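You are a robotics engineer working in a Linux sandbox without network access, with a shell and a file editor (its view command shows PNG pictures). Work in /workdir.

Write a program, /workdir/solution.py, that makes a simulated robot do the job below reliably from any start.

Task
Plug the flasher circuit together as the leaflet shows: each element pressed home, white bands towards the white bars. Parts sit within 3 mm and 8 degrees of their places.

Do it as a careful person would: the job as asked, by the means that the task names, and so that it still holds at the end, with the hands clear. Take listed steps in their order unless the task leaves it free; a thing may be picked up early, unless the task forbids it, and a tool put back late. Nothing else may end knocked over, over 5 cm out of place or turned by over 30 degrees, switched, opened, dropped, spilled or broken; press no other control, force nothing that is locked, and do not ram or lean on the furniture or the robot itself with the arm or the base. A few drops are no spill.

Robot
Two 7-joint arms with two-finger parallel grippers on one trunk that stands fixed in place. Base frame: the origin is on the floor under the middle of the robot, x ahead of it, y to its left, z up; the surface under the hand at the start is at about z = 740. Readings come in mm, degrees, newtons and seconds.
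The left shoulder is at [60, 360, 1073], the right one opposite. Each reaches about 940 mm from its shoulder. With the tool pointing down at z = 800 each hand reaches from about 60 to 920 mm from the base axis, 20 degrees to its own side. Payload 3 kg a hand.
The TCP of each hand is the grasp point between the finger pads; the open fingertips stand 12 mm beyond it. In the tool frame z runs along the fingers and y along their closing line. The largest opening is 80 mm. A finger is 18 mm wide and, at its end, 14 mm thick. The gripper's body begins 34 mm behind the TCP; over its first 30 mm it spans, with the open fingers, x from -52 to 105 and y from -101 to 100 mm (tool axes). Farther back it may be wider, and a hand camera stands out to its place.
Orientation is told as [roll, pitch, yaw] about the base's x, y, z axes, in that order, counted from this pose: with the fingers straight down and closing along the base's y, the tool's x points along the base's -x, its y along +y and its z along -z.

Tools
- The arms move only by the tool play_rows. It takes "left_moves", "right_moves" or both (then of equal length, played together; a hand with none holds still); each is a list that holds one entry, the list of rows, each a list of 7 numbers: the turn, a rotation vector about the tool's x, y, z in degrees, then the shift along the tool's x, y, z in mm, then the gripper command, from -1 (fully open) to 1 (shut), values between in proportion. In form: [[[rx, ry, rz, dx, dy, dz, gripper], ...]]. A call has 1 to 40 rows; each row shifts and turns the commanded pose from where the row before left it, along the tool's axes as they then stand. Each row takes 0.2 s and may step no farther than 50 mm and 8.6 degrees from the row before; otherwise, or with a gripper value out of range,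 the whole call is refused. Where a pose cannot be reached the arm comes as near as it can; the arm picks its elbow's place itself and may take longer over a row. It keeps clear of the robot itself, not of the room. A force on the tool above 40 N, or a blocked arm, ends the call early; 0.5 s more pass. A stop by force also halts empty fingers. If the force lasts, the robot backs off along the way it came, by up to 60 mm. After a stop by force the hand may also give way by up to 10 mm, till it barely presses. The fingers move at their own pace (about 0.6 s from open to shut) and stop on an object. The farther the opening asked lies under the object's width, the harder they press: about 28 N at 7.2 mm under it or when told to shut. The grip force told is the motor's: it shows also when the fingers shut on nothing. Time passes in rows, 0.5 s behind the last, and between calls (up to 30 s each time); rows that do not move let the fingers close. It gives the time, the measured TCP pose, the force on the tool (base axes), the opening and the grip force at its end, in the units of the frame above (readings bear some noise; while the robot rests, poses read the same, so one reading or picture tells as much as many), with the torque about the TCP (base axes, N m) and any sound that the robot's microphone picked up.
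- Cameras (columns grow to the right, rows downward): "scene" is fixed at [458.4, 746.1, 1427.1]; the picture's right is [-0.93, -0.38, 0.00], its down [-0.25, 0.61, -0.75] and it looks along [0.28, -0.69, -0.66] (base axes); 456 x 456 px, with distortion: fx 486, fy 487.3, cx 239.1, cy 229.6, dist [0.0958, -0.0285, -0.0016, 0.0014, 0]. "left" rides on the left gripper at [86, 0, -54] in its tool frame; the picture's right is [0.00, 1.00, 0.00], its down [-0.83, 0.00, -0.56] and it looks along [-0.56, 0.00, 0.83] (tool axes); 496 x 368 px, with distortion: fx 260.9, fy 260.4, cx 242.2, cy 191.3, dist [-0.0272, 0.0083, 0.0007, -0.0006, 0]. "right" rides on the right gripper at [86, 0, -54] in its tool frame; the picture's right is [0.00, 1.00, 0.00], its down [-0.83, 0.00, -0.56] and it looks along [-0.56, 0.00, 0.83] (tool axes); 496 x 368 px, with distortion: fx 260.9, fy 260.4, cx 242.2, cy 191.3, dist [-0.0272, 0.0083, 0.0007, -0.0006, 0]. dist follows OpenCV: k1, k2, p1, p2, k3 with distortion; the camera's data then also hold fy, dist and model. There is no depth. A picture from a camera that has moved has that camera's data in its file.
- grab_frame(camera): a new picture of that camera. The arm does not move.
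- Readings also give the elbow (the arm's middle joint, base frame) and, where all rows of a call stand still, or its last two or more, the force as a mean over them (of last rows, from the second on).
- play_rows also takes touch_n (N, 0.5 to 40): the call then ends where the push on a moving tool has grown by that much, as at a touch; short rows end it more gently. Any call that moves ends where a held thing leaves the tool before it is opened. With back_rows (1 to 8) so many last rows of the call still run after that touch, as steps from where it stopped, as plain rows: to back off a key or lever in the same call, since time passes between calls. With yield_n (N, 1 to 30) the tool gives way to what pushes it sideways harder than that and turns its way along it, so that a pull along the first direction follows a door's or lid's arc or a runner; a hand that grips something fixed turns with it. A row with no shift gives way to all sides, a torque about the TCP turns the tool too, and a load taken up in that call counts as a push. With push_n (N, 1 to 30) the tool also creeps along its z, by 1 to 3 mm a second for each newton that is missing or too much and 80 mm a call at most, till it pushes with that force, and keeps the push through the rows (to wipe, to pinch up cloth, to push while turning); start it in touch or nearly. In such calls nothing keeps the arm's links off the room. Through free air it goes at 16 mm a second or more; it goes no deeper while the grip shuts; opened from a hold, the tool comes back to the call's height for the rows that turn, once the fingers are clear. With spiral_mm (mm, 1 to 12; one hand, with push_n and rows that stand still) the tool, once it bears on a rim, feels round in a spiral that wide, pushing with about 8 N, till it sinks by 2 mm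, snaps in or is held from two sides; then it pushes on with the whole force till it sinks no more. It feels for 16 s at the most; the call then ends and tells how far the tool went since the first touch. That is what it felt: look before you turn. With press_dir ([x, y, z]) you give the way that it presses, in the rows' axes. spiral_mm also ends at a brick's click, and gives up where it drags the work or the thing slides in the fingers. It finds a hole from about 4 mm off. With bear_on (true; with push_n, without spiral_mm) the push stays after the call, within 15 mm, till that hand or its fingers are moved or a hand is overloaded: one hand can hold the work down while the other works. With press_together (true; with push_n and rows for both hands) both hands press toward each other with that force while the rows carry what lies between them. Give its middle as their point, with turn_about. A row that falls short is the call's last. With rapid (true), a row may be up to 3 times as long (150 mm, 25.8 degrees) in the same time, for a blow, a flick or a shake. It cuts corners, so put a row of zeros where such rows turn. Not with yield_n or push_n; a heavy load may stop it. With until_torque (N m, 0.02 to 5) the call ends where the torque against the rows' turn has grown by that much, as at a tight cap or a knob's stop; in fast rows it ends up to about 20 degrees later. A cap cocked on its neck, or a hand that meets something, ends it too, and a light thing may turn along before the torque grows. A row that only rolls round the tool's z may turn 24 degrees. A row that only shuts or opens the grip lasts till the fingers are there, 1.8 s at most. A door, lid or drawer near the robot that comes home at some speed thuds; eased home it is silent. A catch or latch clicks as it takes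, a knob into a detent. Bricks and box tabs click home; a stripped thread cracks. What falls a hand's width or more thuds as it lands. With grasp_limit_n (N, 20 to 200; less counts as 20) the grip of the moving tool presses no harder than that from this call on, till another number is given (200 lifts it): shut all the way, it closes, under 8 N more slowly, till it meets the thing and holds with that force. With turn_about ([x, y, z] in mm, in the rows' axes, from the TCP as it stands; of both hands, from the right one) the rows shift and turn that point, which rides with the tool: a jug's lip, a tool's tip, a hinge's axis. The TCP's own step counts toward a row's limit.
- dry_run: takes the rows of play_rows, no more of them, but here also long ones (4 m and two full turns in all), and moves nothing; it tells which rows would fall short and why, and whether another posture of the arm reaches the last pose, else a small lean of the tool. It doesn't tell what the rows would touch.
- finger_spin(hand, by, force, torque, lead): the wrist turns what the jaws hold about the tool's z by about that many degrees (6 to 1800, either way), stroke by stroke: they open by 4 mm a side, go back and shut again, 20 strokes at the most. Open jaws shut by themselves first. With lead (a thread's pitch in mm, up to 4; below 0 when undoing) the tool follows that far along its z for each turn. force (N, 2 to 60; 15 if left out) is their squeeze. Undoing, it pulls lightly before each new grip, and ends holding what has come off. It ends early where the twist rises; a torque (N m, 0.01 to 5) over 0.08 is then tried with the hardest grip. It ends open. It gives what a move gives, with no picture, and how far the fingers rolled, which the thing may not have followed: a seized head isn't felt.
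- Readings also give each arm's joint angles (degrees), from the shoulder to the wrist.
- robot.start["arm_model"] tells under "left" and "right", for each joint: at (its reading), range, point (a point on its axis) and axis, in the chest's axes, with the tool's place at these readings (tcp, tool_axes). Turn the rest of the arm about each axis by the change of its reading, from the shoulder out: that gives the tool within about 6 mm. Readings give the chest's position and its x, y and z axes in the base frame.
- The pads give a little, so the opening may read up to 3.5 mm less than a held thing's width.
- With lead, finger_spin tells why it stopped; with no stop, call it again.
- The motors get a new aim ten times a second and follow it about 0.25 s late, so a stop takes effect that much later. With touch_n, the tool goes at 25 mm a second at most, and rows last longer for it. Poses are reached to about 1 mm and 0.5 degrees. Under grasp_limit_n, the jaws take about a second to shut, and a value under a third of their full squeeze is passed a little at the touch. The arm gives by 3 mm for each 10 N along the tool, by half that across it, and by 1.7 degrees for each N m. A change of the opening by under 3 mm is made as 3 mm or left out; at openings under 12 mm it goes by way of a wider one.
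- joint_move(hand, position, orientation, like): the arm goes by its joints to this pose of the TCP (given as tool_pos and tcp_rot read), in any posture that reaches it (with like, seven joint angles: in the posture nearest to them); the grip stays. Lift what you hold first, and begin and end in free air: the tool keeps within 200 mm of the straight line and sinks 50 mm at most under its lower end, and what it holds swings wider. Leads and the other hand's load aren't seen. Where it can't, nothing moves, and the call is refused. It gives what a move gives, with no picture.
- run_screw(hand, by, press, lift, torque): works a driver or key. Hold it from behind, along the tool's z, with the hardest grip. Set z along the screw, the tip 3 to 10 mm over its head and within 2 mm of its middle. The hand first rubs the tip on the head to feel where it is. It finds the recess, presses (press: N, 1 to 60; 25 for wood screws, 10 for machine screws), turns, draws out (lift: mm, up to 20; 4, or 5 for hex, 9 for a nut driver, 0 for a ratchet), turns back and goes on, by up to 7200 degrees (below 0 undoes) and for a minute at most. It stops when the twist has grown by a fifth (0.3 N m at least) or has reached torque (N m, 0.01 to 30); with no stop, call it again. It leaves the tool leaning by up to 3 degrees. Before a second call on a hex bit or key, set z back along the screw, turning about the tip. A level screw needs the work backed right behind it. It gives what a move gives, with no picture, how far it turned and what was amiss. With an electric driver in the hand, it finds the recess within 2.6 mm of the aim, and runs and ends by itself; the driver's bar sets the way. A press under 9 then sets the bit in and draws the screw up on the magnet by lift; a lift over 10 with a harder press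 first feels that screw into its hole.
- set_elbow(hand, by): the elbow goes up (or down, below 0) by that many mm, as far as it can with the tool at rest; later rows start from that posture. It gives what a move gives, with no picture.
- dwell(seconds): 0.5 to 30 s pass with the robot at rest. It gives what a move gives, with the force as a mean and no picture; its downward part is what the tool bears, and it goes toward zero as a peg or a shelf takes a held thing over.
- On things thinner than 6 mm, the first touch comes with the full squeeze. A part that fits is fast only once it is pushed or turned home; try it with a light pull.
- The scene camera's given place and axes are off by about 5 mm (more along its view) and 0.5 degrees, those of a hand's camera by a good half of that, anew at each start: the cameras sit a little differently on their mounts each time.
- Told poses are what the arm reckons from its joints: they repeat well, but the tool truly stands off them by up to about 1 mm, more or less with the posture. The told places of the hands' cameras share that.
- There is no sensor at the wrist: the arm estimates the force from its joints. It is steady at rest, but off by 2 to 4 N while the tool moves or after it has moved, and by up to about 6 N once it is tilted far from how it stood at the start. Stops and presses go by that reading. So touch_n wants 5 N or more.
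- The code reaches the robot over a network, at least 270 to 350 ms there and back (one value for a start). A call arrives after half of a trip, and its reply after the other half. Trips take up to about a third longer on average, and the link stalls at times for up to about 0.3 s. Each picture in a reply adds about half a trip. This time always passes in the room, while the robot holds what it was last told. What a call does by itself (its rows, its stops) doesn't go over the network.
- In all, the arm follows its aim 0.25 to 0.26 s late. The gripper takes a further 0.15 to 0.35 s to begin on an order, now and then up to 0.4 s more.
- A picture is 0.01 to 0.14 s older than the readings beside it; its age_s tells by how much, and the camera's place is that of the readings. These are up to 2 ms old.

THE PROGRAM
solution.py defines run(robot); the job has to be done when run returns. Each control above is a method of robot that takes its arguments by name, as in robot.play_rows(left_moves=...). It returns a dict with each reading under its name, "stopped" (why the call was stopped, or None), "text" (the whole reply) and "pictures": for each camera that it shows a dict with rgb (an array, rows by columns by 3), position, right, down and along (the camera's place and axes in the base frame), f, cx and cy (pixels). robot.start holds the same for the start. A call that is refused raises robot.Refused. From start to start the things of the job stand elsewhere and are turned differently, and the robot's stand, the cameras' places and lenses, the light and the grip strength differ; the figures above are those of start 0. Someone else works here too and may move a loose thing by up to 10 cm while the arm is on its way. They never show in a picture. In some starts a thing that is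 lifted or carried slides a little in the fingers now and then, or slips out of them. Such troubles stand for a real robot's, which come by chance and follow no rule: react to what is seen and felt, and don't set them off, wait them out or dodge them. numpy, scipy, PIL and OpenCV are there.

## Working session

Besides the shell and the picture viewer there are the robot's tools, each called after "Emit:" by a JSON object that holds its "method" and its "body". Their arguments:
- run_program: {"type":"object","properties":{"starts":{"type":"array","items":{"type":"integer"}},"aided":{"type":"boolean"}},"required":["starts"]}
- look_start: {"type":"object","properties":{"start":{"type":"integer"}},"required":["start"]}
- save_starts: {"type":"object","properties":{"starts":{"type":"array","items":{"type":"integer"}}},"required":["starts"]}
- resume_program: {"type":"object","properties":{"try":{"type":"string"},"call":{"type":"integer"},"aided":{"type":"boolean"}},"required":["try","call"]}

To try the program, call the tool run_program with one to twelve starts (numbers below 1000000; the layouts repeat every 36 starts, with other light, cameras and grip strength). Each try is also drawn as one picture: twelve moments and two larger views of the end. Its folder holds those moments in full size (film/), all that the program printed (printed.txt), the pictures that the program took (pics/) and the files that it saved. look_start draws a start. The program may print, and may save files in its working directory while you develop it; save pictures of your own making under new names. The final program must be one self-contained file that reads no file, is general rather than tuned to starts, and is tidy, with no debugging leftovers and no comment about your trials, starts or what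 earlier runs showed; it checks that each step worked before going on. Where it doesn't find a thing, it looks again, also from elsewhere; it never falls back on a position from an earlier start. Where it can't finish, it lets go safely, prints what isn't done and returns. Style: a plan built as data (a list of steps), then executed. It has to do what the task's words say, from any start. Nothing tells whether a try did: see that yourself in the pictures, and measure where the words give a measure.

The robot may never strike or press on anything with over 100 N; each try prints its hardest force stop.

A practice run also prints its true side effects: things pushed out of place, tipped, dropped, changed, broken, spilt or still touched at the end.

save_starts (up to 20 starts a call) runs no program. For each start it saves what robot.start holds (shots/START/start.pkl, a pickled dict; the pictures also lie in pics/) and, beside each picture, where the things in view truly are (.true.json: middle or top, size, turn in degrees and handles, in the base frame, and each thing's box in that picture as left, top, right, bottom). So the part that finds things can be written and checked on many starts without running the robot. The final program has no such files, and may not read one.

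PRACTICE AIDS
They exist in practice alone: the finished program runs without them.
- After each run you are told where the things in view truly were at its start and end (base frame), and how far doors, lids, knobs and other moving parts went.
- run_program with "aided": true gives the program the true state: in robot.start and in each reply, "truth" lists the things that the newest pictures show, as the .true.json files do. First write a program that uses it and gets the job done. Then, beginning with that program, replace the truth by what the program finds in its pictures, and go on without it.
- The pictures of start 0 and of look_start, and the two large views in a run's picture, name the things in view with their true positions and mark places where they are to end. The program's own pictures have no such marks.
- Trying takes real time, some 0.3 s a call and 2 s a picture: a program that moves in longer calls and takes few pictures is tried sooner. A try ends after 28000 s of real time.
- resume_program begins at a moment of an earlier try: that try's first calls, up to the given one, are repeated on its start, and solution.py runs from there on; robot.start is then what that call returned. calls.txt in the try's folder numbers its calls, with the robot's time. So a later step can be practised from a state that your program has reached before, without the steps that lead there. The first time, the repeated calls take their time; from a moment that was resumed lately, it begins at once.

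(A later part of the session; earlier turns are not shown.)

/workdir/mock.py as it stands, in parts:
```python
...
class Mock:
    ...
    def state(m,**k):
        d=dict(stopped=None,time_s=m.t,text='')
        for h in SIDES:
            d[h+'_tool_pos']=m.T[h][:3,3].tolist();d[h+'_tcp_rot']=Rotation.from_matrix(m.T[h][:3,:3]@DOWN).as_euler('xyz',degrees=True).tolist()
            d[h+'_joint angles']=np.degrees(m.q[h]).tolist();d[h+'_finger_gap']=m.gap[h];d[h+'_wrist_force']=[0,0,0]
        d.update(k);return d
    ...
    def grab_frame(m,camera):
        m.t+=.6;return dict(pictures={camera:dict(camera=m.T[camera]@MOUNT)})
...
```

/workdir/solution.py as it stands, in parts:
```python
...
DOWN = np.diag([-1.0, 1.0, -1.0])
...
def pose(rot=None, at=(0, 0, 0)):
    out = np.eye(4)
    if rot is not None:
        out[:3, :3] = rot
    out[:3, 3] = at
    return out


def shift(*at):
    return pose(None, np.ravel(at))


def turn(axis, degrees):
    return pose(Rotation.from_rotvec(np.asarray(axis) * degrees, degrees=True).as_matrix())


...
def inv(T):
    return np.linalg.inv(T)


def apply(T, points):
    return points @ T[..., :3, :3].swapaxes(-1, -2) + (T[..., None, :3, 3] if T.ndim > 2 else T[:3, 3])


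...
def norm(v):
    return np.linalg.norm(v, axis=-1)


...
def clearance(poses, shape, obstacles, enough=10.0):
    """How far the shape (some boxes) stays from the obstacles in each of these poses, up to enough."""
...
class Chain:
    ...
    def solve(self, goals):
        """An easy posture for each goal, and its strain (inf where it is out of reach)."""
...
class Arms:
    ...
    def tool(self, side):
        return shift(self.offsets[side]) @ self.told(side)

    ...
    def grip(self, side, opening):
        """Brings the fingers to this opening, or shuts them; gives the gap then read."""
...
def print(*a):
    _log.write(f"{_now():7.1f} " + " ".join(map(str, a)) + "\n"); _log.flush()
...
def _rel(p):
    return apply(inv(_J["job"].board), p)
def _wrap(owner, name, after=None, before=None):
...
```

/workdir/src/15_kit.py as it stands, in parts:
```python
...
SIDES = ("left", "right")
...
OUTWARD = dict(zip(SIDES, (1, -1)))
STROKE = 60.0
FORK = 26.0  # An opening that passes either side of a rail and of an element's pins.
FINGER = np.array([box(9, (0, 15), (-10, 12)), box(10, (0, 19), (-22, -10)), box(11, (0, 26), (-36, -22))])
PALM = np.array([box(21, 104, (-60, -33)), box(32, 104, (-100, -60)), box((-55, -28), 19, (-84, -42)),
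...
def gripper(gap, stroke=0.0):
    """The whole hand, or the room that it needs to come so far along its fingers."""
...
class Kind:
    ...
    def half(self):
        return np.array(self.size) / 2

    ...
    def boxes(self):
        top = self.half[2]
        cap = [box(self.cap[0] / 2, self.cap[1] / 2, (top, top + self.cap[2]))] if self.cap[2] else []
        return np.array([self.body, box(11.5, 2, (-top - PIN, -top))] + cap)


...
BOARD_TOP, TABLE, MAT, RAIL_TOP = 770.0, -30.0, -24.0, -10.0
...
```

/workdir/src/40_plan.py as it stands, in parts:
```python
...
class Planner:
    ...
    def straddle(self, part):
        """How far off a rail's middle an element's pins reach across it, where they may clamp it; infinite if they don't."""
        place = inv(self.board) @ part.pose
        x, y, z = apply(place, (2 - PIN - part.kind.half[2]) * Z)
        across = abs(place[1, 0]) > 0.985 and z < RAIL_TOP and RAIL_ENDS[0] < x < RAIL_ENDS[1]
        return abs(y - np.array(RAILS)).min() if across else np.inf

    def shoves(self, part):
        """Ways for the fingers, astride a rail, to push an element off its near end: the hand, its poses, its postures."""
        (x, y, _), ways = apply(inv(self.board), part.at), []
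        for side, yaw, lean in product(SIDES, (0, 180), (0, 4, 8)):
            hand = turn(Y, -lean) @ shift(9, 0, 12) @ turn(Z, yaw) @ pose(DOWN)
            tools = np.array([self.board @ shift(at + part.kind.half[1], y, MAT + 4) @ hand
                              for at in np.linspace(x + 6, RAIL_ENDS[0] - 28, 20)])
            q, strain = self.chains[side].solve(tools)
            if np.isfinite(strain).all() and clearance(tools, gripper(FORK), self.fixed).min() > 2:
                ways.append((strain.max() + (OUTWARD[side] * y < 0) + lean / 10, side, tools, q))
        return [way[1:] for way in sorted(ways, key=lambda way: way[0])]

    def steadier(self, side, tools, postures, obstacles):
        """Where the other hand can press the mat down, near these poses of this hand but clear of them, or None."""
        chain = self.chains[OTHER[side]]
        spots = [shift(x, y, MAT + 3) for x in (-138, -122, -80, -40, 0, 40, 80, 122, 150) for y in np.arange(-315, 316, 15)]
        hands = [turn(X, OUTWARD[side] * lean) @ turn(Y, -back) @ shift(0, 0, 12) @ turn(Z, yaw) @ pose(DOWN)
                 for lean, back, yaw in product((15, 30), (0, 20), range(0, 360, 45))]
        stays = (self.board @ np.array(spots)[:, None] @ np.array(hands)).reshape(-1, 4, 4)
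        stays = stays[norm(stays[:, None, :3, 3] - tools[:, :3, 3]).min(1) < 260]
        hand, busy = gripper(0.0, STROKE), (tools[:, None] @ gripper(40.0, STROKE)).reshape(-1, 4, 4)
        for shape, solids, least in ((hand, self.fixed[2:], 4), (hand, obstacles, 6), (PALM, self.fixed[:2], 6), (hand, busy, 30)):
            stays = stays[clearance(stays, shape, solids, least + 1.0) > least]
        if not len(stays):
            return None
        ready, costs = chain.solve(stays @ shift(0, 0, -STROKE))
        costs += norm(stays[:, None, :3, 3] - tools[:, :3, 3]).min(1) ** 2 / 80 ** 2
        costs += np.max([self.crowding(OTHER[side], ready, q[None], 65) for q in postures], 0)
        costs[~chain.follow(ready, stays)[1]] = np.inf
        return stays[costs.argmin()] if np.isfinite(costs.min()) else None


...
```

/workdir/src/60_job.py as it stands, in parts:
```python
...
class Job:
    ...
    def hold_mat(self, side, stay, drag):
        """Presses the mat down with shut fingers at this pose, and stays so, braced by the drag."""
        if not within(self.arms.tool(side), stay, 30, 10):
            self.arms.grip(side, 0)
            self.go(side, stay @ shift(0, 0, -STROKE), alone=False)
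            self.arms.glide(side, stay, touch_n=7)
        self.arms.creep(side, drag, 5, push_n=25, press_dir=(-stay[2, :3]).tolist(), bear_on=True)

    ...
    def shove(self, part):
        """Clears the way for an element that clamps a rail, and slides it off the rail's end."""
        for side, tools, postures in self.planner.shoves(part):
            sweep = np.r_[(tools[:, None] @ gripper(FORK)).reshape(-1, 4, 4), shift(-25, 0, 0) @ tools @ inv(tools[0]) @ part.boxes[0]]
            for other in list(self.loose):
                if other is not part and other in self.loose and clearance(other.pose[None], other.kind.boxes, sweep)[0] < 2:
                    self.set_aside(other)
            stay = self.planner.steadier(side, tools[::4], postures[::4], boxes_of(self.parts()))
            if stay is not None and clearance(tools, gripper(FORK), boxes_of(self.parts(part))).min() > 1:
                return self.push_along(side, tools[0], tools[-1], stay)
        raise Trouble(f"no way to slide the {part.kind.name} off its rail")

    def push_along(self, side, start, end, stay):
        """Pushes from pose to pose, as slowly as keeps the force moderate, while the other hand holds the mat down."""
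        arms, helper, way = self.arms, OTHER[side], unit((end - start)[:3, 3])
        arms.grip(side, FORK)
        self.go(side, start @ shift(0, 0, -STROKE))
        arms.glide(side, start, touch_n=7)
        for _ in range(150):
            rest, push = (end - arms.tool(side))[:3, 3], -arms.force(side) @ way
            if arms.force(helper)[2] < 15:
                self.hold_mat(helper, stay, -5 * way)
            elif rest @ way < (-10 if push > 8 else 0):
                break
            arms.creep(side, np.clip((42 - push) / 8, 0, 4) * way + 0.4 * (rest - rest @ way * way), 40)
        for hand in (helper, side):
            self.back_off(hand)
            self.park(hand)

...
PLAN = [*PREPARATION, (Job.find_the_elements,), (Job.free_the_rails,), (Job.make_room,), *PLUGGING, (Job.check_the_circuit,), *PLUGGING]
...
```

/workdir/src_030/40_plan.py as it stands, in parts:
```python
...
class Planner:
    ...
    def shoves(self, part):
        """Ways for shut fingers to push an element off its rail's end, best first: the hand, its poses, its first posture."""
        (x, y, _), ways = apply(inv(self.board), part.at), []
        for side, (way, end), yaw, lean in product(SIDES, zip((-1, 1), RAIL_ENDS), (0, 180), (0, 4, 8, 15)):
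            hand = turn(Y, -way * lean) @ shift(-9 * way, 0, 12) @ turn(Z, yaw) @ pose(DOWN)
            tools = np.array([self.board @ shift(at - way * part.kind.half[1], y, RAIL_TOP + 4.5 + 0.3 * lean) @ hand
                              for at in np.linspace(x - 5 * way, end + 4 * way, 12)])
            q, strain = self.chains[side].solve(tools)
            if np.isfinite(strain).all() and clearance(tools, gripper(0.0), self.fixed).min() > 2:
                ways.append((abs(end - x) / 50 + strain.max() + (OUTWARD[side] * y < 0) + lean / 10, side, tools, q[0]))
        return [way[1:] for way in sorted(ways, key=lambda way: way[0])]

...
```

Emit:
{"method": "run_program", "body": {"starts": [117,118,137,9,29]}}

```text
start 117: the program ran to its end; ended at 1006 s after 267 calls; force stops 1, the hardest at 40 N; side effects: none; picture: runs/033_start117/film.png
truly, at the start (base frame, mm): supply block middle [622.0, 191.0, 764.0], turned -3.0 degrees; fuse element middle [626.0, -275.0, 766.0], turned 90.0 degrees; key element middle [507.0, 119.0, 755.0], turned -144.0 degrees; diode element middle [594.0, -423.0, 749.0], turned 0.0 degrees; small resistor element middle [514.0, 22.0, 755.0], turned 162.0 degrees; small resistor element middle [680.0, -242.0, 755.0], turned 93.0 degrees; large resistor element middle [779.0, 80.0, 755.0], turned 135.0 degrees; large resistor element middle [638.0, -321.0, 755.0], turned -89.0 degrees; red lamp element middle [458.0, -385.0, 749.0], turned -59.0 degrees; green lamp element middle [626.0, 125.0, 768.0], turned -90.0 degrees; capacitor element middle [715.0, 200.0, 768.0], turned 89.0 degrees; capacitor element middle [753.0, -244.0, 755.0], turned 85.0 degrees; transistor element middle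 [787.0, -400.0, 755.0], turned -83.0 degrees; transistor element middle [792.0, -163.0, 755.0], turned 84.0 degrees; link plug middle [682.0, 236.0, 752.0], turned -81.0 degrees; link plug middle [428.0, -214.0, 746.0], turned 137.0 degrees
truly, at the end (base frame, mm): supply block middle [447.0, -79.0, 754.0], turned -178.0 degrees; fuse element middle [630.0, -271.0, 766.0], turned 92.0 degrees; key element middle [494.0, 117.0, 755.0], turned -141.0 degrees; diode element middle [594.0, -423.0, 749.0], turned 0.0 degrees; small resistor element middle [505.0, 21.0, 755.0], turned 165.0 degrees; small resistor element middle [683.0, -236.0, 755.0], turned 97.0 degrees; large resistor element middle [644.0, -317.0, 755.0], turned -85.0 degrees; red lamp element middle [458.0, -385.0, 749.0], turned -59.0 degrees; green lamp element middle [613.0, 129.0, 768.0], turned -88.0 degrees; capacitor element middle [476.0, 317.0, 749.0], turned 57.0 degrees; transistor element middle [795.0, -389.0, 755.0], turned -80.0 degrees; link plug middle [408.0, 58.0, 746.0], turned -89.0 degrees; link plug middle [428.0, -214.0, 746.0], turned 137.0 degrees; folded club t-shirt middle [614.0, 387.0, 771.0], turned -89.0 degrees; folded club t-shirt middle [623.0, 392.0, 750.0], turned -91.0 degrees; orange club t-shirt middle [650.0, -570.0, 779.0], its own corners (two of the hem, then the upper outer ends) [[674.0, -611.0, 745.0], [637.0, -572.0, 745.0], [678.0, -460.0, 745.0], [682.0, -539.0, 745.0]], the middle of its top edge [669.0, -548.0, 811.0], 16% lying open
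=

start 118: the program ran to its end; ended at 833 s after 217 calls; force stops 0; side effects: none; picture: runs/033_start118/film.png
truly, at the start (base frame, mm): supply block middle [702.0, 213.0, 760.0], turned -65.0 degrees; fuse element middle [708.0, -225.0, 766.0], turned -179.0 degrees; key element middle [522.0, -56.0, 755.0], turned -79.0 degrees; diode element middle [652.0, -272.0, 755.0], turned 6.0 degrees; small resistor element middle [480.0, 271.0, 752.0], turned -180.0 degrees; small resistor element middle [789.0, -147.0, 755.0], turned -146.0 degrees; large resistor element middle [793.0, 169.0, 765.0], turned -133.0 degrees; large resistor element middle [738.0, -361.0, 755.0], turned -107.0 degrees; red lamp element middle [583.0, -190.0, 755.0], turned -139.0 degrees; green lamp element middle [698.0, 146.0, 755.0], turned -5.0 degrees; capacitor element middle [599.0, 214.0, 755.0], turned 12.0 degrees; capacitor element middle [768.0, -225.0, 767.0], turned 0.0 degrees; transistor element middle [832.0, -348.0, 753.0], turned 0.0 degrees; transistor element middle [788.0, 116.0, 755.0], turned -99.0 degrees; link plug middle [806.0, 301.0, 752.0], turned -64.0 degrees; link plug middle [472.0, -155.0, 746.0], turned 179.0 degrees
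truly, at the end (base frame, mm): supply block middle [706.0, 206.0, 758.0], turned -68.0 degrees; fuse element middle [486.0, -227.0, 755.0], turned 178.0 degrees; key element middle [513.0, -56.0, 755.0], turned -82.0 degrees; diode element middle [404.0, -60.0, 749.0], turned -90.0 degrees; small resistor element middle [485.0, 271.0, 752.0], turned 177.0 degrees; small resistor element middle [775.0, -159.0, 755.0], turned -149.0 degrees; large resistor element middle [794.0, 157.0, 765.0], turned -135.0 degrees; large resistor element middle [714.0, -370.0, 755.0], turned -110.0 degrees; red lamp element middle [438.0, 60.0, 749.0], turned 4.0 degrees; green lamp element middle [698.0, 138.0, 755.0], turned -6.0 degrees; capacitor element middle [602.0, 210.0, 755.0], turned 10.0 degrees; capacitor element middle [750.0, -236.0, 767.0], turned -3.0 degrees; transistor element middle [814.0, -357.0, 752.0], turned -3.0 degrees; transistor element middle [787.0, 104.0, 755.0], turned -101.0 degrees; link plug middle [814.0, 288.0, 752.0], turned -67.0 degrees; link plug middle [470.0, -154.0, 746.0], turned 177.0 degrees
=

start 137: the program ran to its end; ended at 1727 s after 377 calls; force stops 43, the hardest at 42 N; side effects: none; picture: runs/033_start137/film.png
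truly, at the start (base frame, mm): supply block middle [887.0, 283.0, 759.0], turned -107.0 degrees; fuse element middle [676.0, -175.0, 766.0], turned 90.0 degrees; key element middle [551.0, 252.0, 755.0], turned 34.0 degrees; diode element middle [831.0, -295.0, 755.0], turned -100.0 degrees; small resistor element middle [464.0, 10.0, 749.0], turned -25.0 degrees; small resistor element middle [781.0, -175.0, 765.0], turned -1.0 degrees; large resistor element middle [835.0, 182.0, 755.0], turned 97.0 degrees; large resistor element middle [740.0, -305.0, 755.0], turned -95.0 degrees; red lamp element middle [487.0, -233.0, 749.0], turned 13.0 degrees; green lamp element middle [676.0, 225.0, 768.0], turned -90.0 degrees; capacitor element middle [674.0, 266.0, 755.0], turned -150.0 degrees; capacitor element middle [833.0, 73.0, 755.0], turned -89.0 degrees; transistor element middle [690.0, -318.0, 754.0], turned -90.0 degrees; transistor element middle [794.0, 255.0, 755.0], turned -100.0 degrees; link plug middle [853.0, 338.0, 752.0], turned -7.0 degrees; link plug middle [543.0, -21.0, 750.0], turned 23.0 degrees
truly, at the end (base frame, mm): supply block middle [892.0, 283.0, 759.0], turned -108.0 degrees; fuse element middle [444.0, -121.0, 749.0], turned -178.0 degrees; key element middle [566.0, 250.0, 755.0], turned 30.0 degrees; diode element middle [808.0, -315.0, 755.0], turned -104.0 degrees; small resistor element middle [464.0, 10.0, 749.0], turned -25.0 degrees; small resistor element middle [554.0, -178.0, 755.0], turned -91.0 degrees; large resistor element middle [845.0, 160.0, 755.0], turned 85.0 degrees; large resistor element middle [717.0, -319.0, 755.0], turned -96.0 degrees; red lamp element middle [487.0, -233.0, 749.0], turned 13.0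 degrees; green lamp element middle [689.0, 214.0, 768.0], turned -94.0 degrees; capacitor element middle [690.0, 255.0, 755.0], turned -154.0 degrees; capacitor element middle [836.0, 52.0, 755.0], turned -92.0 degrees; transistor element middle [665.0, -326.0, 755.0], turned -94.0 degrees; transistor element middle [808.0, 235.0, 755.0], turned -82.0 degrees; link plug middle [873.0, 315.0, 752.0], turned -11.0 degrees; link plug middle [536.0, -23.0, 750.0], turned 18.0 degrees
=

start 9: the program ran to its end; ended at 977 s after 261 calls; force stops 0; side effects: none; picture: runs/033_start9/film.png
truly, at the start (base frame, mm): supply block middle [622.0, 191.0, 764.0], turned -3.0 degrees; fuse element middle [626.0, -275.0, 766.0], turned 90.0 degrees; key element middle [507.0, 119.0, 755.0], turned -144.0 degrees; diode element middle [594.0, -423.0, 749.0], turned 0.0 degrees; small resistor element middle [514.0, 22.0, 755.0], turned 162.0 degrees; small resistor element middle [680.0, -242.0, 755.0], turned 93.0 degrees; large resistor element middle [779.0, 80.0, 755.0], turned 135.0 degrees; large resistor element middle [638.0, -321.0, 755.0], turned -89.0 degrees; red lamp element middle [458.0, -385.0, 749.0], turned -59.0 degrees; green lamp element middle [626.0, 125.0, 768.0], turned -90.0 degrees; capacitor element middle [715.0, 200.0, 768.0], turned 89.0 degrees; capacitor element middle [753.0, -244.0, 755.0], turned 85.0 degrees; transistor element middle [787.0, -400.0, 755.0], turned -83.0 degrees; transistor element middle [792.0, -163.0, 755.0], turned 84.0 degrees; link plug middle [682.0, 236.0, 752.0], turned -81.0 degrees; link plug middle [428.0, -214.0, 746.0], turned 137.0 degrees
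truly, at the end (base frame, mm): supply block middle [447.0, -80.0, 754.0], turned -179.0 degrees; fuse element middle [629.0, -272.0, 766.0], turned 92.0 degrees; key element middle [493.0, 116.0, 755.0], turned -141.0 degrees; diode element middle [594.0, -423.0, 749.0], turned 0.0 degrees; small resistor element middle [504.0, 19.0, 755.0], turned 165.0 degrees; small resistor element middle [681.0, -237.0, 755.0], turned 97.0 degrees; large resistor element middle [767.0, 89.0, 755.0], turned 137.0 degrees; large resistor element middle [643.0, -318.0, 755.0], turned -85.0 degrees; red lamp element middle [458.0, -385.0, 749.0], turned -59.0 degrees; green lamp element middle [612.0, 128.0, 768.0], turned -88.0 degrees; capacitor element middle [465.0, 251.0, 752.0], turned 7.0 degrees; capacitor element middle [754.0, -235.0, 755.0], turned 87.0 degrees; transistor element middle [794.0, -390.0, 755.0], turned -80.0 degrees; transistor element middle [790.0, -154.0, 755.0], turned 81.0 degrees; link plug middle [407.0, 61.0, 746.0], turned -91.0 degrees; link plug middle [428.0, -214.0, 746.0], turned 137.0 degrees
=

start 29: the program ran to its end; ended at 1673 s after 367 calls; force stops 29, the hardest at 41 N; side effects: none; picture: runs/033_start29/film.png
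truly, at the start (base frame, mm): supply block middle [887.0, 283.0, 759.0], turned -107.0 degrees; fuse element middle [676.0, -175.0, 766.0], turned 90.0 degrees; key element middle [551.0, 252.0, 755.0], turned 34.0 degrees; diode element middle [831.0, -295.0, 755.0], turned -100.0 degrees; small resistor element middle [464.0, 10.0, 749.0], turned -25.0 degrees; small resistor element middle [781.0, -175.0, 765.0], turned -1.0 degrees; large resistor element middle [835.0, 182.0, 755.0], turned 97.0 degrees; large resistor element middle [740.0, -305.0, 755.0], turned -95.0 degrees; red lamp element middle [487.0, -233.0, 749.0], turned 13.0 degrees; green lamp element middle [676.0, 225.0, 768.0], turned -90.0 degrees; capacitor element middle [674.0, 266.0, 755.0], turned -150.0 degrees; capacitor element middle [833.0, 73.0, 755.0], turned -89.0 degrees; transistor element middle [690.0, -318.0, 754.0], turned -90.0 degrees; transistor element middle [794.0, 255.0, 755.0], turned -100.0 degrees; link plug middle [853.0, 338.0, 752.0], turned -7.0 degrees; link plug middle [543.0, -21.0, 750.0], turned 23.0 degrees
truly, at the end (base frame, mm): supply block middle [894.0, 282.0, 759.0], turned -108.0 degrees; key element middle [568.0, 252.0, 755.0], turned 30.0 degrees; diode element middle [809.0, -315.0, 755.0], turned -105.0 degrees; small resistor element middle [555.0, -176.0, 755.0], turned 139.0 degrees; large resistor element middle [846.0, 161.0, 755.0], turned 81.0 degrees; large resistor element middle [718.0, -318.0, 755.0], turned -95.0 degrees; red lamp element middle [487.0, -233.0, 749.0], turned 13.0 degrees; green lamp element middle [691.0, 215.0, 768.0], turned -94.0 degrees; capacitor element middle [692.0, 257.0, 755.0], turned -154.0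 degrees; capacitor element middle [840.0, 52.0, 755.0], turned -94.0 degrees; transistor element middle [666.0, -326.0, 755.0], turned -94.0 degrees; transistor element middle [810.0, 236.0, 755.0], turned -71.0 degrees; link plug middle [875.0, 315.0, 752.0], turned -11.0 degrees; folded club t-shirt middle [665.0, 487.0, 771.0], turned -89.0 degrees; orange club t-shirt middle [700.0, -471.0, 779.0], its own corners (two of the hem, then the upper outer ends) [[724.0, -512.0, 745.0], [687.0, -473.0, 745.0], [727.0, -360.0, 745.0], [732.0, -440.0, 745.0]], the middle of its top edge [719.0, -449.0, 811.0], 16% lying open; folded club t-shirt middle [673.0, 492.0, 750.0], turned -91.0 degrees
=
```

```bash
cd /workdir; for s in 137 29 117 9; do echo == $s; grep "slide it\|board \|shove at\|play \|failed" runs/033_start$s/log.txt | sed 's/stopped: stopped in\(.*\)(.* hand): the force on the tool passed its limit.*heard/F40 \1/' | awk '/shove at/{n++; if(n%8!=1 && $5+0>-105 && $4!~/-1[1-5]/) next} {print}' | cut -c1-110 | head -$([ $s = 137 ] && echo 50 || echo 30); done
```

```text
== 137
   87.3 board [699.5  25.6 769.7] 0.06 {'left': array([-0.2,  0.3, -0. ]), 'right': array([ 0.2, -0.3,  0.1])}
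  115.3   yellow resistor: slide it off its rail
  209.5       shove at [ 101.4 -199.6   -8.6] [-0.2  0.1  0.3] [-19.7   7.8  25.9]
  280.4       shove at [  77.9 -202.1   -4. ] [18.9 -0.9 11.2] [-19.    6.4  26. ]
  351.3       shove at [  51.1 -202.2   -4.6] [34.9 -9.5 -2.8] [-20.5   6.2  27. ]
  422.1       shove at [  25.7 -201.8   -6.3] [18.6 -1.1  6.8] [-20.3   4.5  25.7]
  492.9       shove at [  -4.3 -202.3   -5.2] [22.1 -2.3  7.7] [-20.1   4.3  25.1]
  563.8       shove at [ -33.8 -201.4   -5.9] [23.2  0.2  4.8] [-20.6   4.7  26.3]
  634.5       shove at [ -59.9 -201.9   -5.3] [ 34.5 -10.4  -0.6] [-20.5   5.1  25. ]
  705.4       shove at [ -87.8 -202.5   -5.2] [24.7 -2.1  7. ] [-21.    4.8  25.7]
  740.8       shove at [-103.5 -201.7   -5.3] [23.5  3.5  9. ] [-22.5   5.8  26.2]
  749.7       shove at [-107.4 -201.4   -5.2] [21.2 -3.6 11.9] [-19.8   4.   22.5]
  758.7       shove at [-111.5 -201.4   -5.3] [32.2  8.1 -4.8] [-22.2   5.6  25.8]
  767.5       shove at [-114.6 -201.    -6.2] [17.4 -1.6  6.2] [-22.2   5.9  25.7]
  776.4       shove at [-117.8 -200.4   -6.4] [18.6 -2.9  9.2] [-20.5   4.5  23.1]
  785.2       shove at [-121.  -200.7   -5.7] [21.4  0.1  7.8] [-21.7   5.7  25.7]
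  794.1       shove at [-128.9 -200.7  -10.3] [16.9 -7.7 -0.8] [-20.1   5.4  24.4]
  803.0       shove at [-131.1 -200.8   -9.8] [26.6 -6.6 -4.2] [-22.    6.2  26.7]
  811.8       shove at [-131.2 -200.8   -9.8] [16.2  8.6  0.8] [-20.6   5.2  24.8]
  820.7       shove at [-131.6 -200.9   -9.3] [31.  -4.7 -4.8] [-20.8   5.6  25. ]
  829.5       shove at [-131.9 -200.7   -8.9] [25.8  0.7  0.4] [-21.    5.4  24.9]
  838.2       play right F40  row 39  None [ 1.9  0.4 -0.8] [-132.1 -200.6   -7.9]
  838.2       shove at [-132.1 -200.6   -7.9] [ 1.9  0.4 -0.8] [-2.9  2.1  1.4]
  848.9       shove at [-132.3 -200.9   -7.2] [11.3  3.  -1.2] [-23.6   9.9  26.2]
  858.2       play right F40  row 40  None [ 4.2  2.5 -2.8] [-132.4 -201.    -5.7]
  858.2       shove at [-132.4 -201.    -5.7] [ 4.2  2.5 -2.8] [-1.6 -0.4  0.5]
  869.0       shove at [-132.1 -201.6   -4.5] [12.9  5.3 -1.9] [-23.2   7.8  25.2]
  877.8       shove at [-132.6 -202.2   -3.4] [19.5 13.3 -3. ] [-23.7   5.7  22.6]
  886.0       play right F40  row 37  None [ 5.   2.3 -1. ] [-133.4 -201.5   -2.8]
  886.0       shove at [-133.4 -201.5   -2.8] [ 5.   2.3 -1. ] [-2.3  2.1 -0.3]
  896.7       shove at [-133.3 -202.3   -1.7] [13.1  3.5 -2.3] [-24.   10.1  25.5]
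  905.5       shove at [-133.2 -202.2   -2.7] [19.4  0.5  7.5] [-25.5   9.9  27.5]
  913.5       play right F40  row 36  None [4.1 2.  1.2] [-134.1 -202.6   -3.5]
  913.5       shove at [-134.1 -202.6   -3.5] [4.1 2.  1.2] [-2.   2.2  0.8]
  924.2       shove at [-134.2 -203.1   -1.6] [7.9 9.8 2.4] [-23.6   9.7  25.1]
  933.1       shove at [-133.9 -202.8   -3.9] [18.  -1.7  6.3] [-25.6  10.7  27.7]
  941.4       play right F40  row 38  None [11.8 -7.3 -4.6] [-134.7 -203.6   -4.7]
  941.4       shove at [-134.7 -203.6   -4.7] [11.8 -7.3 -4.6] [-5.3  3.7  5.1]
  952.1       shove at [-134.8 -203.6   -2.1] [10.7  0.8  4.2] [-23.5   8.8  25.9]
  961.0       shove at [-135.1 -203.5    0. ] [21.5  8.3 -2.9] [-21.3   7.4  23.1]
  969.8       shove at [-135.  -203.3   -2.1] [22.  -5.1 18.3] [-22.6   7.9  24.4]
  975.5       play right F40  row 25  None [ 3.4  0.6 -1.6] [-135.2 -203.7   -3.9]
  975.5       shove at [-135.2 -203.7   -3.9] [ 3.4  0.6 -1.6] [-2.6  1.8  1.3]
  986.2       shove at [-135.1 -203.5   -1.4] [11.   0.6  3.6] [-23.    9.6  24.8]
  995.1       shove at [-134.9 -202.6   -3.7] [23.7  4.8  1.2] [-21.5   8.7  23.7]
 1004.4       play right F40  row 40  None [ 3.3  1.8 -0.2] [-135.3 -202.7   -2.8]
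 1004.4       shove at [-135.3 -202.7   -2.8] [ 3.3  1.8 -0.2] [-8.3  5.1  7. ]
 1015.2       shove at [-135.6 -202.8    0.1] [14.5  5.8 -1.1] [-25.3   9.8  26.4]
 1024.0       shove at [-135.1 -202.    -1.9] [13.4  1.6 10.3] [-24.1   9.1  25.5]
 1032.8       shove at [-135.4 -202.4   -1.4] [32.9 11.8 -5.1] [-25.5   9.1  28.2]
== 29
   83.7 board [700.1  24.9 769.8] -0.07 {'left': array([ 0.1, -0.3, -0. ]), 'right': array([-0.1,  0.3,  0.1])
  114.0   yellow resistor: slide it off its rail
  200.8       shove at [ 102.  -199.2   -7.7] [ 1.   0.1 -1.3] [ 1.6 -2.8  1.7]
  277.5       shove at [  77.6 -201.1   -3.3] [27.6 -5.9 -4.1] [-15.6   2.   22.1]
  348.2       shove at [  54.2 -201.4   -5.3] [28.3 -6.9 -2. ] [-17.4   1.7  26.8]
  419.0       shove at [  29.1 -200.    -5.6] [17.3 -1.2  4.8] [-17.2   1.1  26.1]
  489.7       shove at [   1.4 -200.2   -5.3] [17.2 -0.1  5.4] [-16.2   0.3  23.9]
  560.4       shove at [ -26.4 -200.9   -5.5] [16.9 -2.2  4. ] [-17.7   1.4  26. ]
  631.1       shove at [ -52.3 -200.6   -5.1] [24.5 -0.5  3.4] [-19.1   2.6  27.2]
  701.7       shove at [ -75.7 -200.4   -5.2] [21.7 -5.4  6.4] [-16.6   1.6  24. ]
  772.4       shove at [-100.3 -200.7   -5.2] [22.3 -1.8  3.8] [-17.4   2.   25.1]
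  781.2       shove at [-103.5 -200.7   -5. ] [22.6 -2.3  7.4] [-16.7   1.4  23.4]
  790.0       shove at [-107.4 -200.6   -5. ] [22.6 -2.6  5.6] [-16.4   1.2  23. ]
  798.9       shove at [-111.2 -200.3   -4.2] [26.  -3.6  4.1] [-18.7   2.3  25.9]
  807.8       shove at [-115.1 -200.4   -4.1] [30.2 -5.6 -4.1] [-18.9   3.1  26.4]
  816.6       shove at [-118.2 -199.9   -5.7] [18.  -2.   3.8] [-17.5   2.1  24.6]
  825.5       shove at [-121. -200.   -6.] [24.1  9.6 -2.9] [-17.8   2.1  25.2]
  834.3       shove at [-124.4 -201.9   -9.7] [26.5 -4.1 -8.6] [-19.6   3.7  27.1]
  843.1       shove at [-131.7 -199.4  -10.7] [10.6 -6.5 -2.8] [-16.4   1.6  24. ]
  851.9       shove at [-132.  -200.4  -10. ] [21.7 -9.7 -4.6] [-16.7   1.9  25. ]
  860.8       shove at [-132.4 -200.7   -9. ] [22.8  5.4 -4. ] [-17.4   1.9  25.2]
  870.1       play right F40  row 40  None [ 4.3 -0.7 -2. ] [-132.7 -200.4   -7.4]
  870.1       shove at [-132.7 -200.4   -7.4] [ 4.3 -0.7 -2. ] [-2.  -1.5  3.9]
  880.8       shove at [-132.7 -201.1   -6. ] [13.6  0.5  0.3] [-20.4   4.5  24.3]
  889.6       shove at [-132.9 -201.6   -5. ] [20.1 10.1 -2.8] [-22.4   4.2  26.8]
  896.7       play right F40  row 32  None [ 3.6  3.2 -0.9] [-133.5 -201.1   -4.6]
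  896.7       shove at [-133.5 -201.1   -4.6] [ 3.6  3.2 -0.9] [-4.6 -0.7  3.7]
  907.4       shove at [-133.2 -201.6   -2.9] [12.1 -0.2  1.6] [-23.5   5.6  25.8]
  916.2       shove at [-133.5 -201.4   -1.1] [ 33.   10.1 -16.3] [-24.7   4.6  27.1]
  925.0       shove at [-133.7 -201.7   -4.5] [24.  17.  -9.2] [-24.5   3.6  26.9]
== 117
   87.4 board [650.3 -74.6 769.8] -0.04 {'left': array([-0.1, -0. ,  0.4]), 'right': array([ 0.1,  0. , -0.3])
  131.0   capacitor: slide it off its rail
  284.2       shove at [ 85.5 275.3  -8.2] [-2.3 -0.1 -1. ] [-16.4  -6.4  27.1]
  355.1       shove at [ 62.5 276.6  -4.5] [21.8  0.7  7.7] [-15.7  -4.9  23.7]
  426.1       shove at [ 34.6 276.7  -5.1] [22.8  3.3  6. ] [-17.7  -5.   25.8]
  497.6       play left F40  row 40  None [1.8 1.3 1. ] [  3.6 277.   -5.1]
  497.6       shove at [  3.6 277.   -5.1] [1.8 1.3 1. ] [ 1.5 -0.7 -0.2]
  561.8       shove at [-13.2 278.7  -3.5] [15.9  3.8  6.9] [-17.2  -5.9  26.9]
  570.7       shove at [-16.2 278.5  -3.6] [24.4 -4.4 -4.1] [-17.3  -4.6  27. ]
  641.6       shove at [-42.5 279.1  -6.3] [20.7  3.9 10.3] [-15.8  -3.8  24.7]
  712.6       shove at [-71.8 277.4  -7.6] [19.3  2.8  7. ] [-18.6  -5.8  24.7]
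  783.5       shove at [-99.7 277.7  -8.4] [16.4  1.2  6.3] [-19.1  -5.9  24.7]
  810.1       shove at [-110.9  277.5   -8.6] [20.1  2.3  6. ] [-19.3  -5.2  24.8]
  819.0       shove at [-114.5  277.3   -8.4] [21.2  1.8  3.3] [-21.   -6.6  26.7]
  827.8       shove at [-118.4  277.1   -8.5] [20.2 -0.2  7.7] [-18.8  -4.7  22.8]
  836.7       shove at [-122.5  276.7   -8.4] [24.9 -8.1 -0.7] [-21.   -5.8  25.8]
  845.6       shove at [-127.2  276.7   -8.4] [19.3  3.4  6.8] [-20.   -5.6  25.1]
  854.4       shove at [-139.   276.3  -11.1] [1.3 2.1 5.7] [-18.   -4.8  23.5]
  956.0 board [647.4 -69.4 769.9] 2.1 {'left': array([ 0. , -0.1,  0.5]), 'right': array([-0. ,  0.1, -0.3])}
== 9
   85.9 board [650.1 -75.2 770.1] -0.1 {'left': array([-0.3, -0.1, -0.1]), 'right': array([0.3, 0.1, 0.1])}
  132.2   capacitor: slide it off its rail
  284.0       shove at [ 84.5 275.3  -8.1] [ 0.  -0.1  0.3] [-17.1  -6.7  24.6]
  355.0       shove at [ 62.2 276.4  -4.7] [23.3  1.9  5.9] [-18.   -6.2  25.9]
  425.9       shove at [ 34.5 276.1  -5. ] [23.5  4.2  7.6] [-19.2  -5.9  26. ]
  497.0       shove at [  6.6 276.1  -5.4] [21.8  4.2  6.7] [-18.5  -5.2  24.7]
  541.4       shove at [-13.  276.8  -5.1] [26.4  2.   2.4] [-20.2  -6.7  25. ]
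  550.5       shove at [-15.9 275.7  -6.6] [15.8  1.5  6.5] [-19.3  -6.5  24.4]
  568.2       shove at [-22.  276.2  -6.1] [22.6  2.4  4.1] [-19.2  -6.1  24.4]
  639.2       shove at [-52.4 276.5  -4.8] [23.7  5.6  6.7] [-20.2  -6.8  25.1]
  710.1       shove at [-82.1 275.8  -6.4] [22.8  5.5  7.6] [-20.7  -7.   24.6]
  781.2       shove at [-109.4  275.9   -6.4] [23.8  3.1  5.7] [-22.   -7.5  25.5]
  790.0       shove at [-113.   275.4   -6. ] [19.1  2.5  9.8] [-20.1  -5.5  22.3]
  798.9       shove at [-116.7  275.5   -6.1] [23.5  4.9  7.2] [-22.9  -7.3  25.6]
  807.9       shove at [-120.7  275.5   -6.1] [23.5  3.8  7.4] [-22.3  -7.2  25. ]
  816.7       shove at [-124.5  275.3   -5.9] [22.9  5.6 10. ] [-22.2  -7.4  25.2]
  825.6       shove at [-138.7  275.   -11.7] [0.3 1.8 0.8] [-21.1  -6.6  24.3]
  928.5 board [646.2 -71.4 769.9] 2.07 {'left': array([-0.2, -0.2, -0.1]), 'right': array([0.2, 0.2, 0.1])}
```

```bash
cd /workdir; for s in 137 29; do echo == $s; grep "slide it\|board \|shove at\|failed\|Not done" runs/033_start$s/log.txt | awk '$1>1030' | awk '/shove at/{n++; if(n%7!=1) next} {print}' | cut -c1-110; grep "shove at" runs/033_start$s/log.txt | tail -4 | cut -c1-100;  grep -o "('yello[^)]*)" runs/033_start$s/log.txt; done; grep "shove at" runs/033_start118/log.txt | tail -6 | cut -c1-100
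```

```text
== 137
 1032.8       shove at [-135.4 -202.4   -1.4] [32.9 11.8 -5.1] [-25.5   9.1  28.2]
 1090.7       shove at [-135.1 -201.5   -3. ] [23.2  6.1  1.4] [-23.9   9.4  27. ]
 1149.5       shove at [-135.2 -202.     0.7] [17.1  3.3 -3.4] [-24.    7.6  24.9]
 1207.3       shove at [-134.4 -202.3   -0.6] [ 18.5 -10.3   3.9] [-9.1  2.   5.8]
 1271.0       shove at [-133.6 -202.6    1.6] [16.2  4.  -3.2] [-28.4   9.9  26. ]
 1341.8       shove at [-132.3 -203.9   -0.4] [ 1.1 -0.9  2.6] [-10.2   1.8   4.4]
 1399.9       shove at [-131.3 -203.8   -0.6] [10.3 -1.1  3.4] [-13.3   4.2   8.4]
 1476.5       shove at [-132.1 -203.7    2.1] [ 7.4 -1.9  9.2] [-12.8   3.9   7.7]
 1552.8       shove at [-131.8 -204.2    1.7] [12.2  2.   1.9] [-12.2   2.1   6.7]
 1665.8 board [711.6  10.3 769.8] -3.27 {'left': array([-0.1,  0.4,  0.1]), 'right': array([ 0.1, -0.4,  0. ])
 1726.5 Not done: link at (80, -45), link at (-78, -45), yellow resistor at (48, 25), yellow resistor at (48, 
 1531.1       shove at [-130.9 -204.     0.4] [ 6.6 -1.6  6.2] [-11.5   2.4   6.1]
 1541.8       shove at [-131.4 -204.     1.3] [13.4 -7.8 10.7] [-11.9   3.5   6.6]
 1552.8       shove at [-131.8 -204.2    1.7] [12.2  2.   1.9] [-12.2   2.1   6.7]
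 1563.7       shove at [-132.  -203.5    2.8] [ 4.5 -2.5  9.8] [-9.9  0.9  4.3]
('yello', [82.0, -200.0, -0.0], 1.3, 0.41)
('yello', [-240.0, -13.0, -21.0], 1.21, 0.63)
('yello', [-251.0, -13.0, -21.0], 1.24, 0.67)
('yello', [-151.0, -197.0, -15.0], 1.16, 0.48)
== 29
 1038.4       shove at [-134.3 -201.4   -2. ] [17.8  5.4 -0.9] [-27.6   5.4  25.8]
 1103.1       shove at [-133.6 -200.9   -3. ] [15.8  1.8  3.6] [-23.3   2.4  21.3]
 1155.6       shove at [-132.6 -201.2   -3.9] [ 3.4 -1.1 -1.7] [-6.5 -1.5  4.5]
 1215.7       shove at [-132.7 -201.7    0.8] [10.9 -3.2  4.3] [-27.3   4.8  24.1]
 1275.2       shove at [-130.9 -202.3   -2.5] [ 2.  -1.1 -1. ] [-6.1 -0.6  6.3]
 1338.3       shove at [-130.4 -202.3    0.2] [14.1 -6.6 10. ] [-24.    2.4  21.9]
 1393.2       shove at [-128.6 -202.9   -2.3] [ 2.9 -1.  -2.8] [-5.  -1.1  4. ]
 1458.3       shove at [-128.1 -203.    -2.8] [ 1.2 -1.8 -2.5] [-1.4 -1.2  0.8]
 1606.8 board [719.1  10.3 770. ] -3.4 {'left': array([ 0.1, -0.3,  0.1]), 'right': array([-0.1,  0.3, -0. ])}
 1672.3 Not done: link at (80, -45), link at (-78, -45), yellow resistor at (48, 25), yellow resistor at (48, 
 1486.7       shove at [-128.4 -203.1   -2.5] [ 21.  -12.7  16.8] [-19.6   3.6  26.7]
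 1488.9       shove at [-128.2 -203.3   -3. ] [ 2.7 -2.2 -0.7] [-1.9 -1.2  1.1]
 1499.6       shove at [-128.5 -203.3   -1.3] [ 6.  -2.6  3.6] [-17.6   3.4  24.3]
 1508.4       shove at [-128.7 -203.2   -1. ] [31.2  8.4 -8.3] [-19.8   6.   28.1]
('yello', [81.0, -200.0, -0.0], 1.37, 0.44)
('yello', [-240.0, -13.0, -21.0], 1.24, 0.69)
('yello', [-259.0, -14.0, -21.0], 1.21, 0.5)
('yello', [-158.0, -195.0, -15.0], 1.17, 0.47)
  667.5       shove at [-110.6 -200.8   -6.1] [26.5 -5.9  5.5] [-22.1   4.5  25.9]
  676.4       shove at [-114.  -200.7   -6.7] [16.5 -2.   6.3] [-21.2   3.7  24.8]
  685.2       shove at [-117.  -200.7   -7.1] [18.4 -3.3  5.4] [-21.5   4.2  25. ]
  694.0       shove at [-120.1 -200.3   -6.8] [22.5 -2.9  3.6] [-23.1   5.2  27.2]
  702.9       shove at [-124.1 -200.3   -6.5] [19.1 -2.2  8.6] [-21.9   4.2  25. ]
  711.8       shove at [-137.1 -200.4  -11.6] [-0.3 -2.2  1.6] [-21.    4.1  25. ]
```

```bash
cd /workdir && ls runs/033_start137/film runs/033_start137/pics | head -30; sed -n '/ 79[0-9]\.[0-9] s/,/ 84[0-9]\.[0-9] s/p' runs/033_start137/calls.txt | head
```

```text
runs/033_start137/film:
00_0s.png
01_35s.png
02_83s.png
03_147s.png
04_245s.png
05_351s.png
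06_581s.png
07_821s.png
08_1024s.png
09_1207s.png
10_1487s.png
11_1727s.png

runs/033_start137/pics:
000_left.json
000_left.png
000_right.json
000_right.png
000_scene.json
000_scene.png
002_left.json
002_left.png
004_right.json
004_right.png
008_left.json
008_left.png
011_left.json
011_left.png
013_left.json
167 794.1 s play_rows
168 803.0 s play_rows
169 811.8 s play_rows
170 820.7 s play_rows
171 829.5 s play_rows
172 838.2 s play_rows
173 840.0 s play_rows
```

View /workdir/runs/033_start137/film.png

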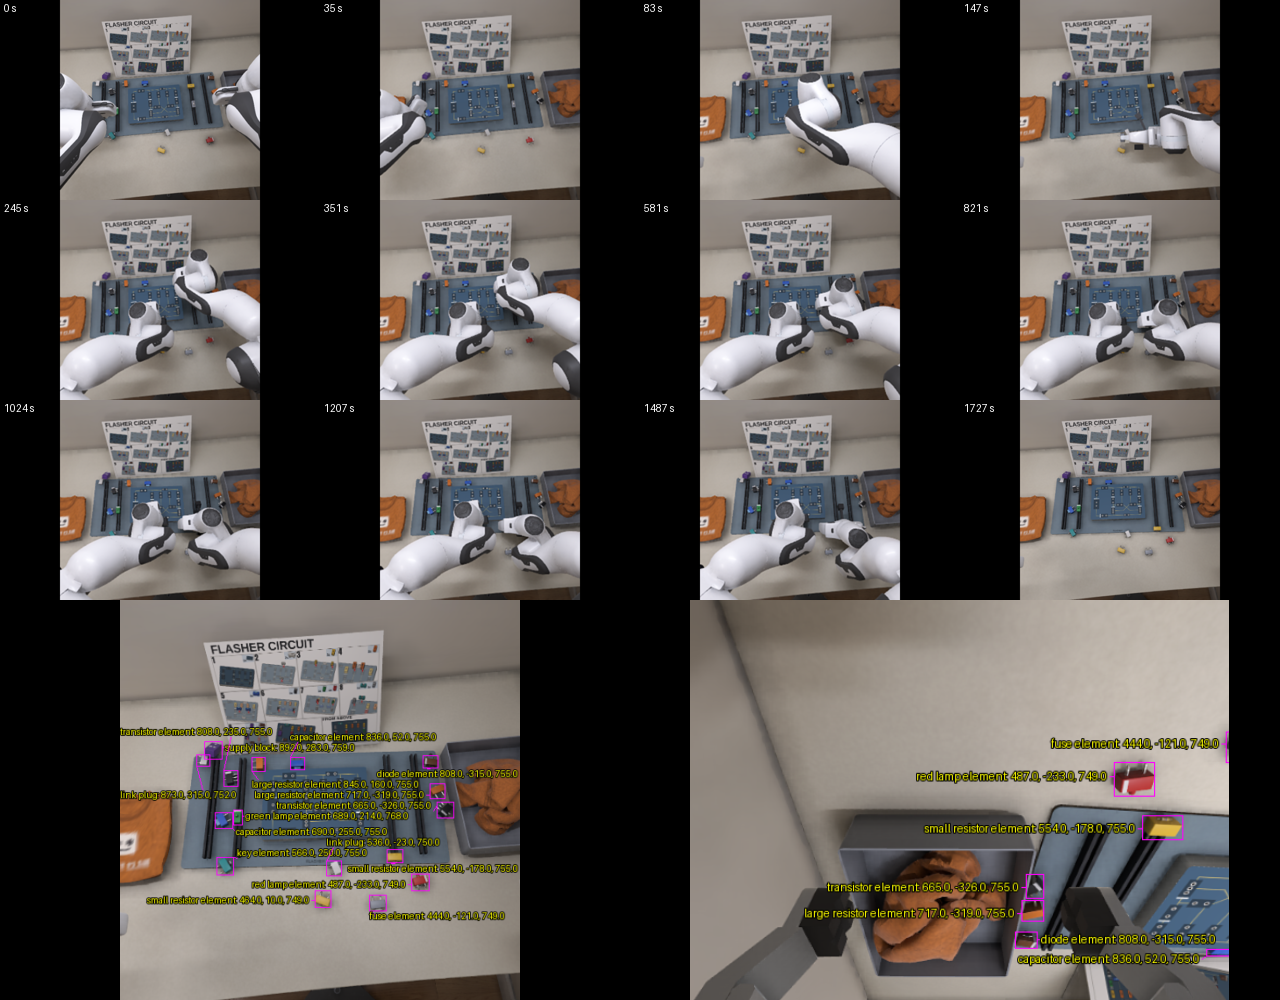

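```bash
cd /workdir && export OMP_NUM_THREADS=1 && rm -rf src_033 && cp -r src src_033 && python - <<'EOF'
p='/workdir/src/40_plan.py';s=open(p).read()
old=s[s.index("    def shoves(self, part):"):s.index("    def steadier(self")]
new='''    def shoves(self, part):
        """Ways for shut fingers to tip an element over on its rail, best first: the hand, its poses, its postures."""
        (x, y, _), ways = apply(inv(self.board), part.at), []
        for side, yaw, lean in product(SIDES, (0, 180), (0, 4, 8)):
            hand = turn(Y, -lean) @ shift(9, 0, 12) @ turn(Z, yaw) @ pose(DOWN)
            tools = np.array([self.board @ shift(x + part.kind.half[1] - on, y, RAIL_TOP + 5 + on / 2) @ hand for on in range(-5, 36, 5)])
            q, strain = self.chains[side].solve(tools)
            if np.isfinite(strain).all() and clearance(tools, gripper(0.0), self.fixed).min() > 2:
                ways.append((strain.max() + (OUTWARD[side] * y < 0) + lean / 10, side, tools, q))
        return [way[1:] for way in sorted(ways, key=lambda way: way[0])]

'''
s=s.replace(old,new)
open(p,'w').write(s)
p='/workdir/src/15_kit.py';s=open(p).read()
s=s.replace("FORK = 26.0  # An opening that passes either side of a rail and of an element's pins.\n","")
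open(p,'w').write(s)
p='/workdir/src/60_job.py';s=open(p).read()
s=s.replace("gripper(FORK)","gripper(0.0)").replace("arms.grip(side, FORK)","arms.grip(side, 0)").replace("for _ in range(150):","for _ in range(30):")
s=s.replace("shift(-25, 0, 0) @ tools @ inv(tools[0]) @ part.boxes[0]]","shift(-10, 0, -10) @ tools @ inv(tools[0]) @ part.boxes[0]]")
open(p,'w').write(s)
EOF
cat > exp_tip.py <<'EOF'

def _truth(r, arms, side, *g, **k):
    if k: return
    t = arms.robot.grab_frame(camera=side)
    at = arms.tool(side)[:3, 3]
    t = sorted(t.get("truth", []), key=lambda t: norm(np.array(t["centre"]) - at))[:1]
    print("         truth", [(x["name"][:5], x["centre"], x["yaw"], x["tilt"]) for x in t], "rpy", arms.state[side + "_tcp_rot"])
_wrap(Arms, "creep", _truth)
def _once(job):
    for part in [part for part in job.loose if job.planner.straddle(part) < 4][:1]:
        print("shove", part.kind.name, _rel(part.at))
        job.shove(part)
PLAN[:] = PLAN[:3] + [(_once,)]
EOF
python t_shove.py; python build.py dev && cat exp_tip.py >> solution.py
```

```text
032_start117 15 capacitor [0.0, 8.2, 32.9]
Traceback (most recent call last):
  File "/workdir/t_shove.py", line 17, in <module>
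    sweep = np.r_[(tools[:, None] @ gripper(FORK)).reshape(-1, 4, 4), shift(-25, 0, 0) @ tools @ inv(tools[0]) @ part.boxes[0]]
                                            ^^^^
NameError: name 'FORK' is not defined
```

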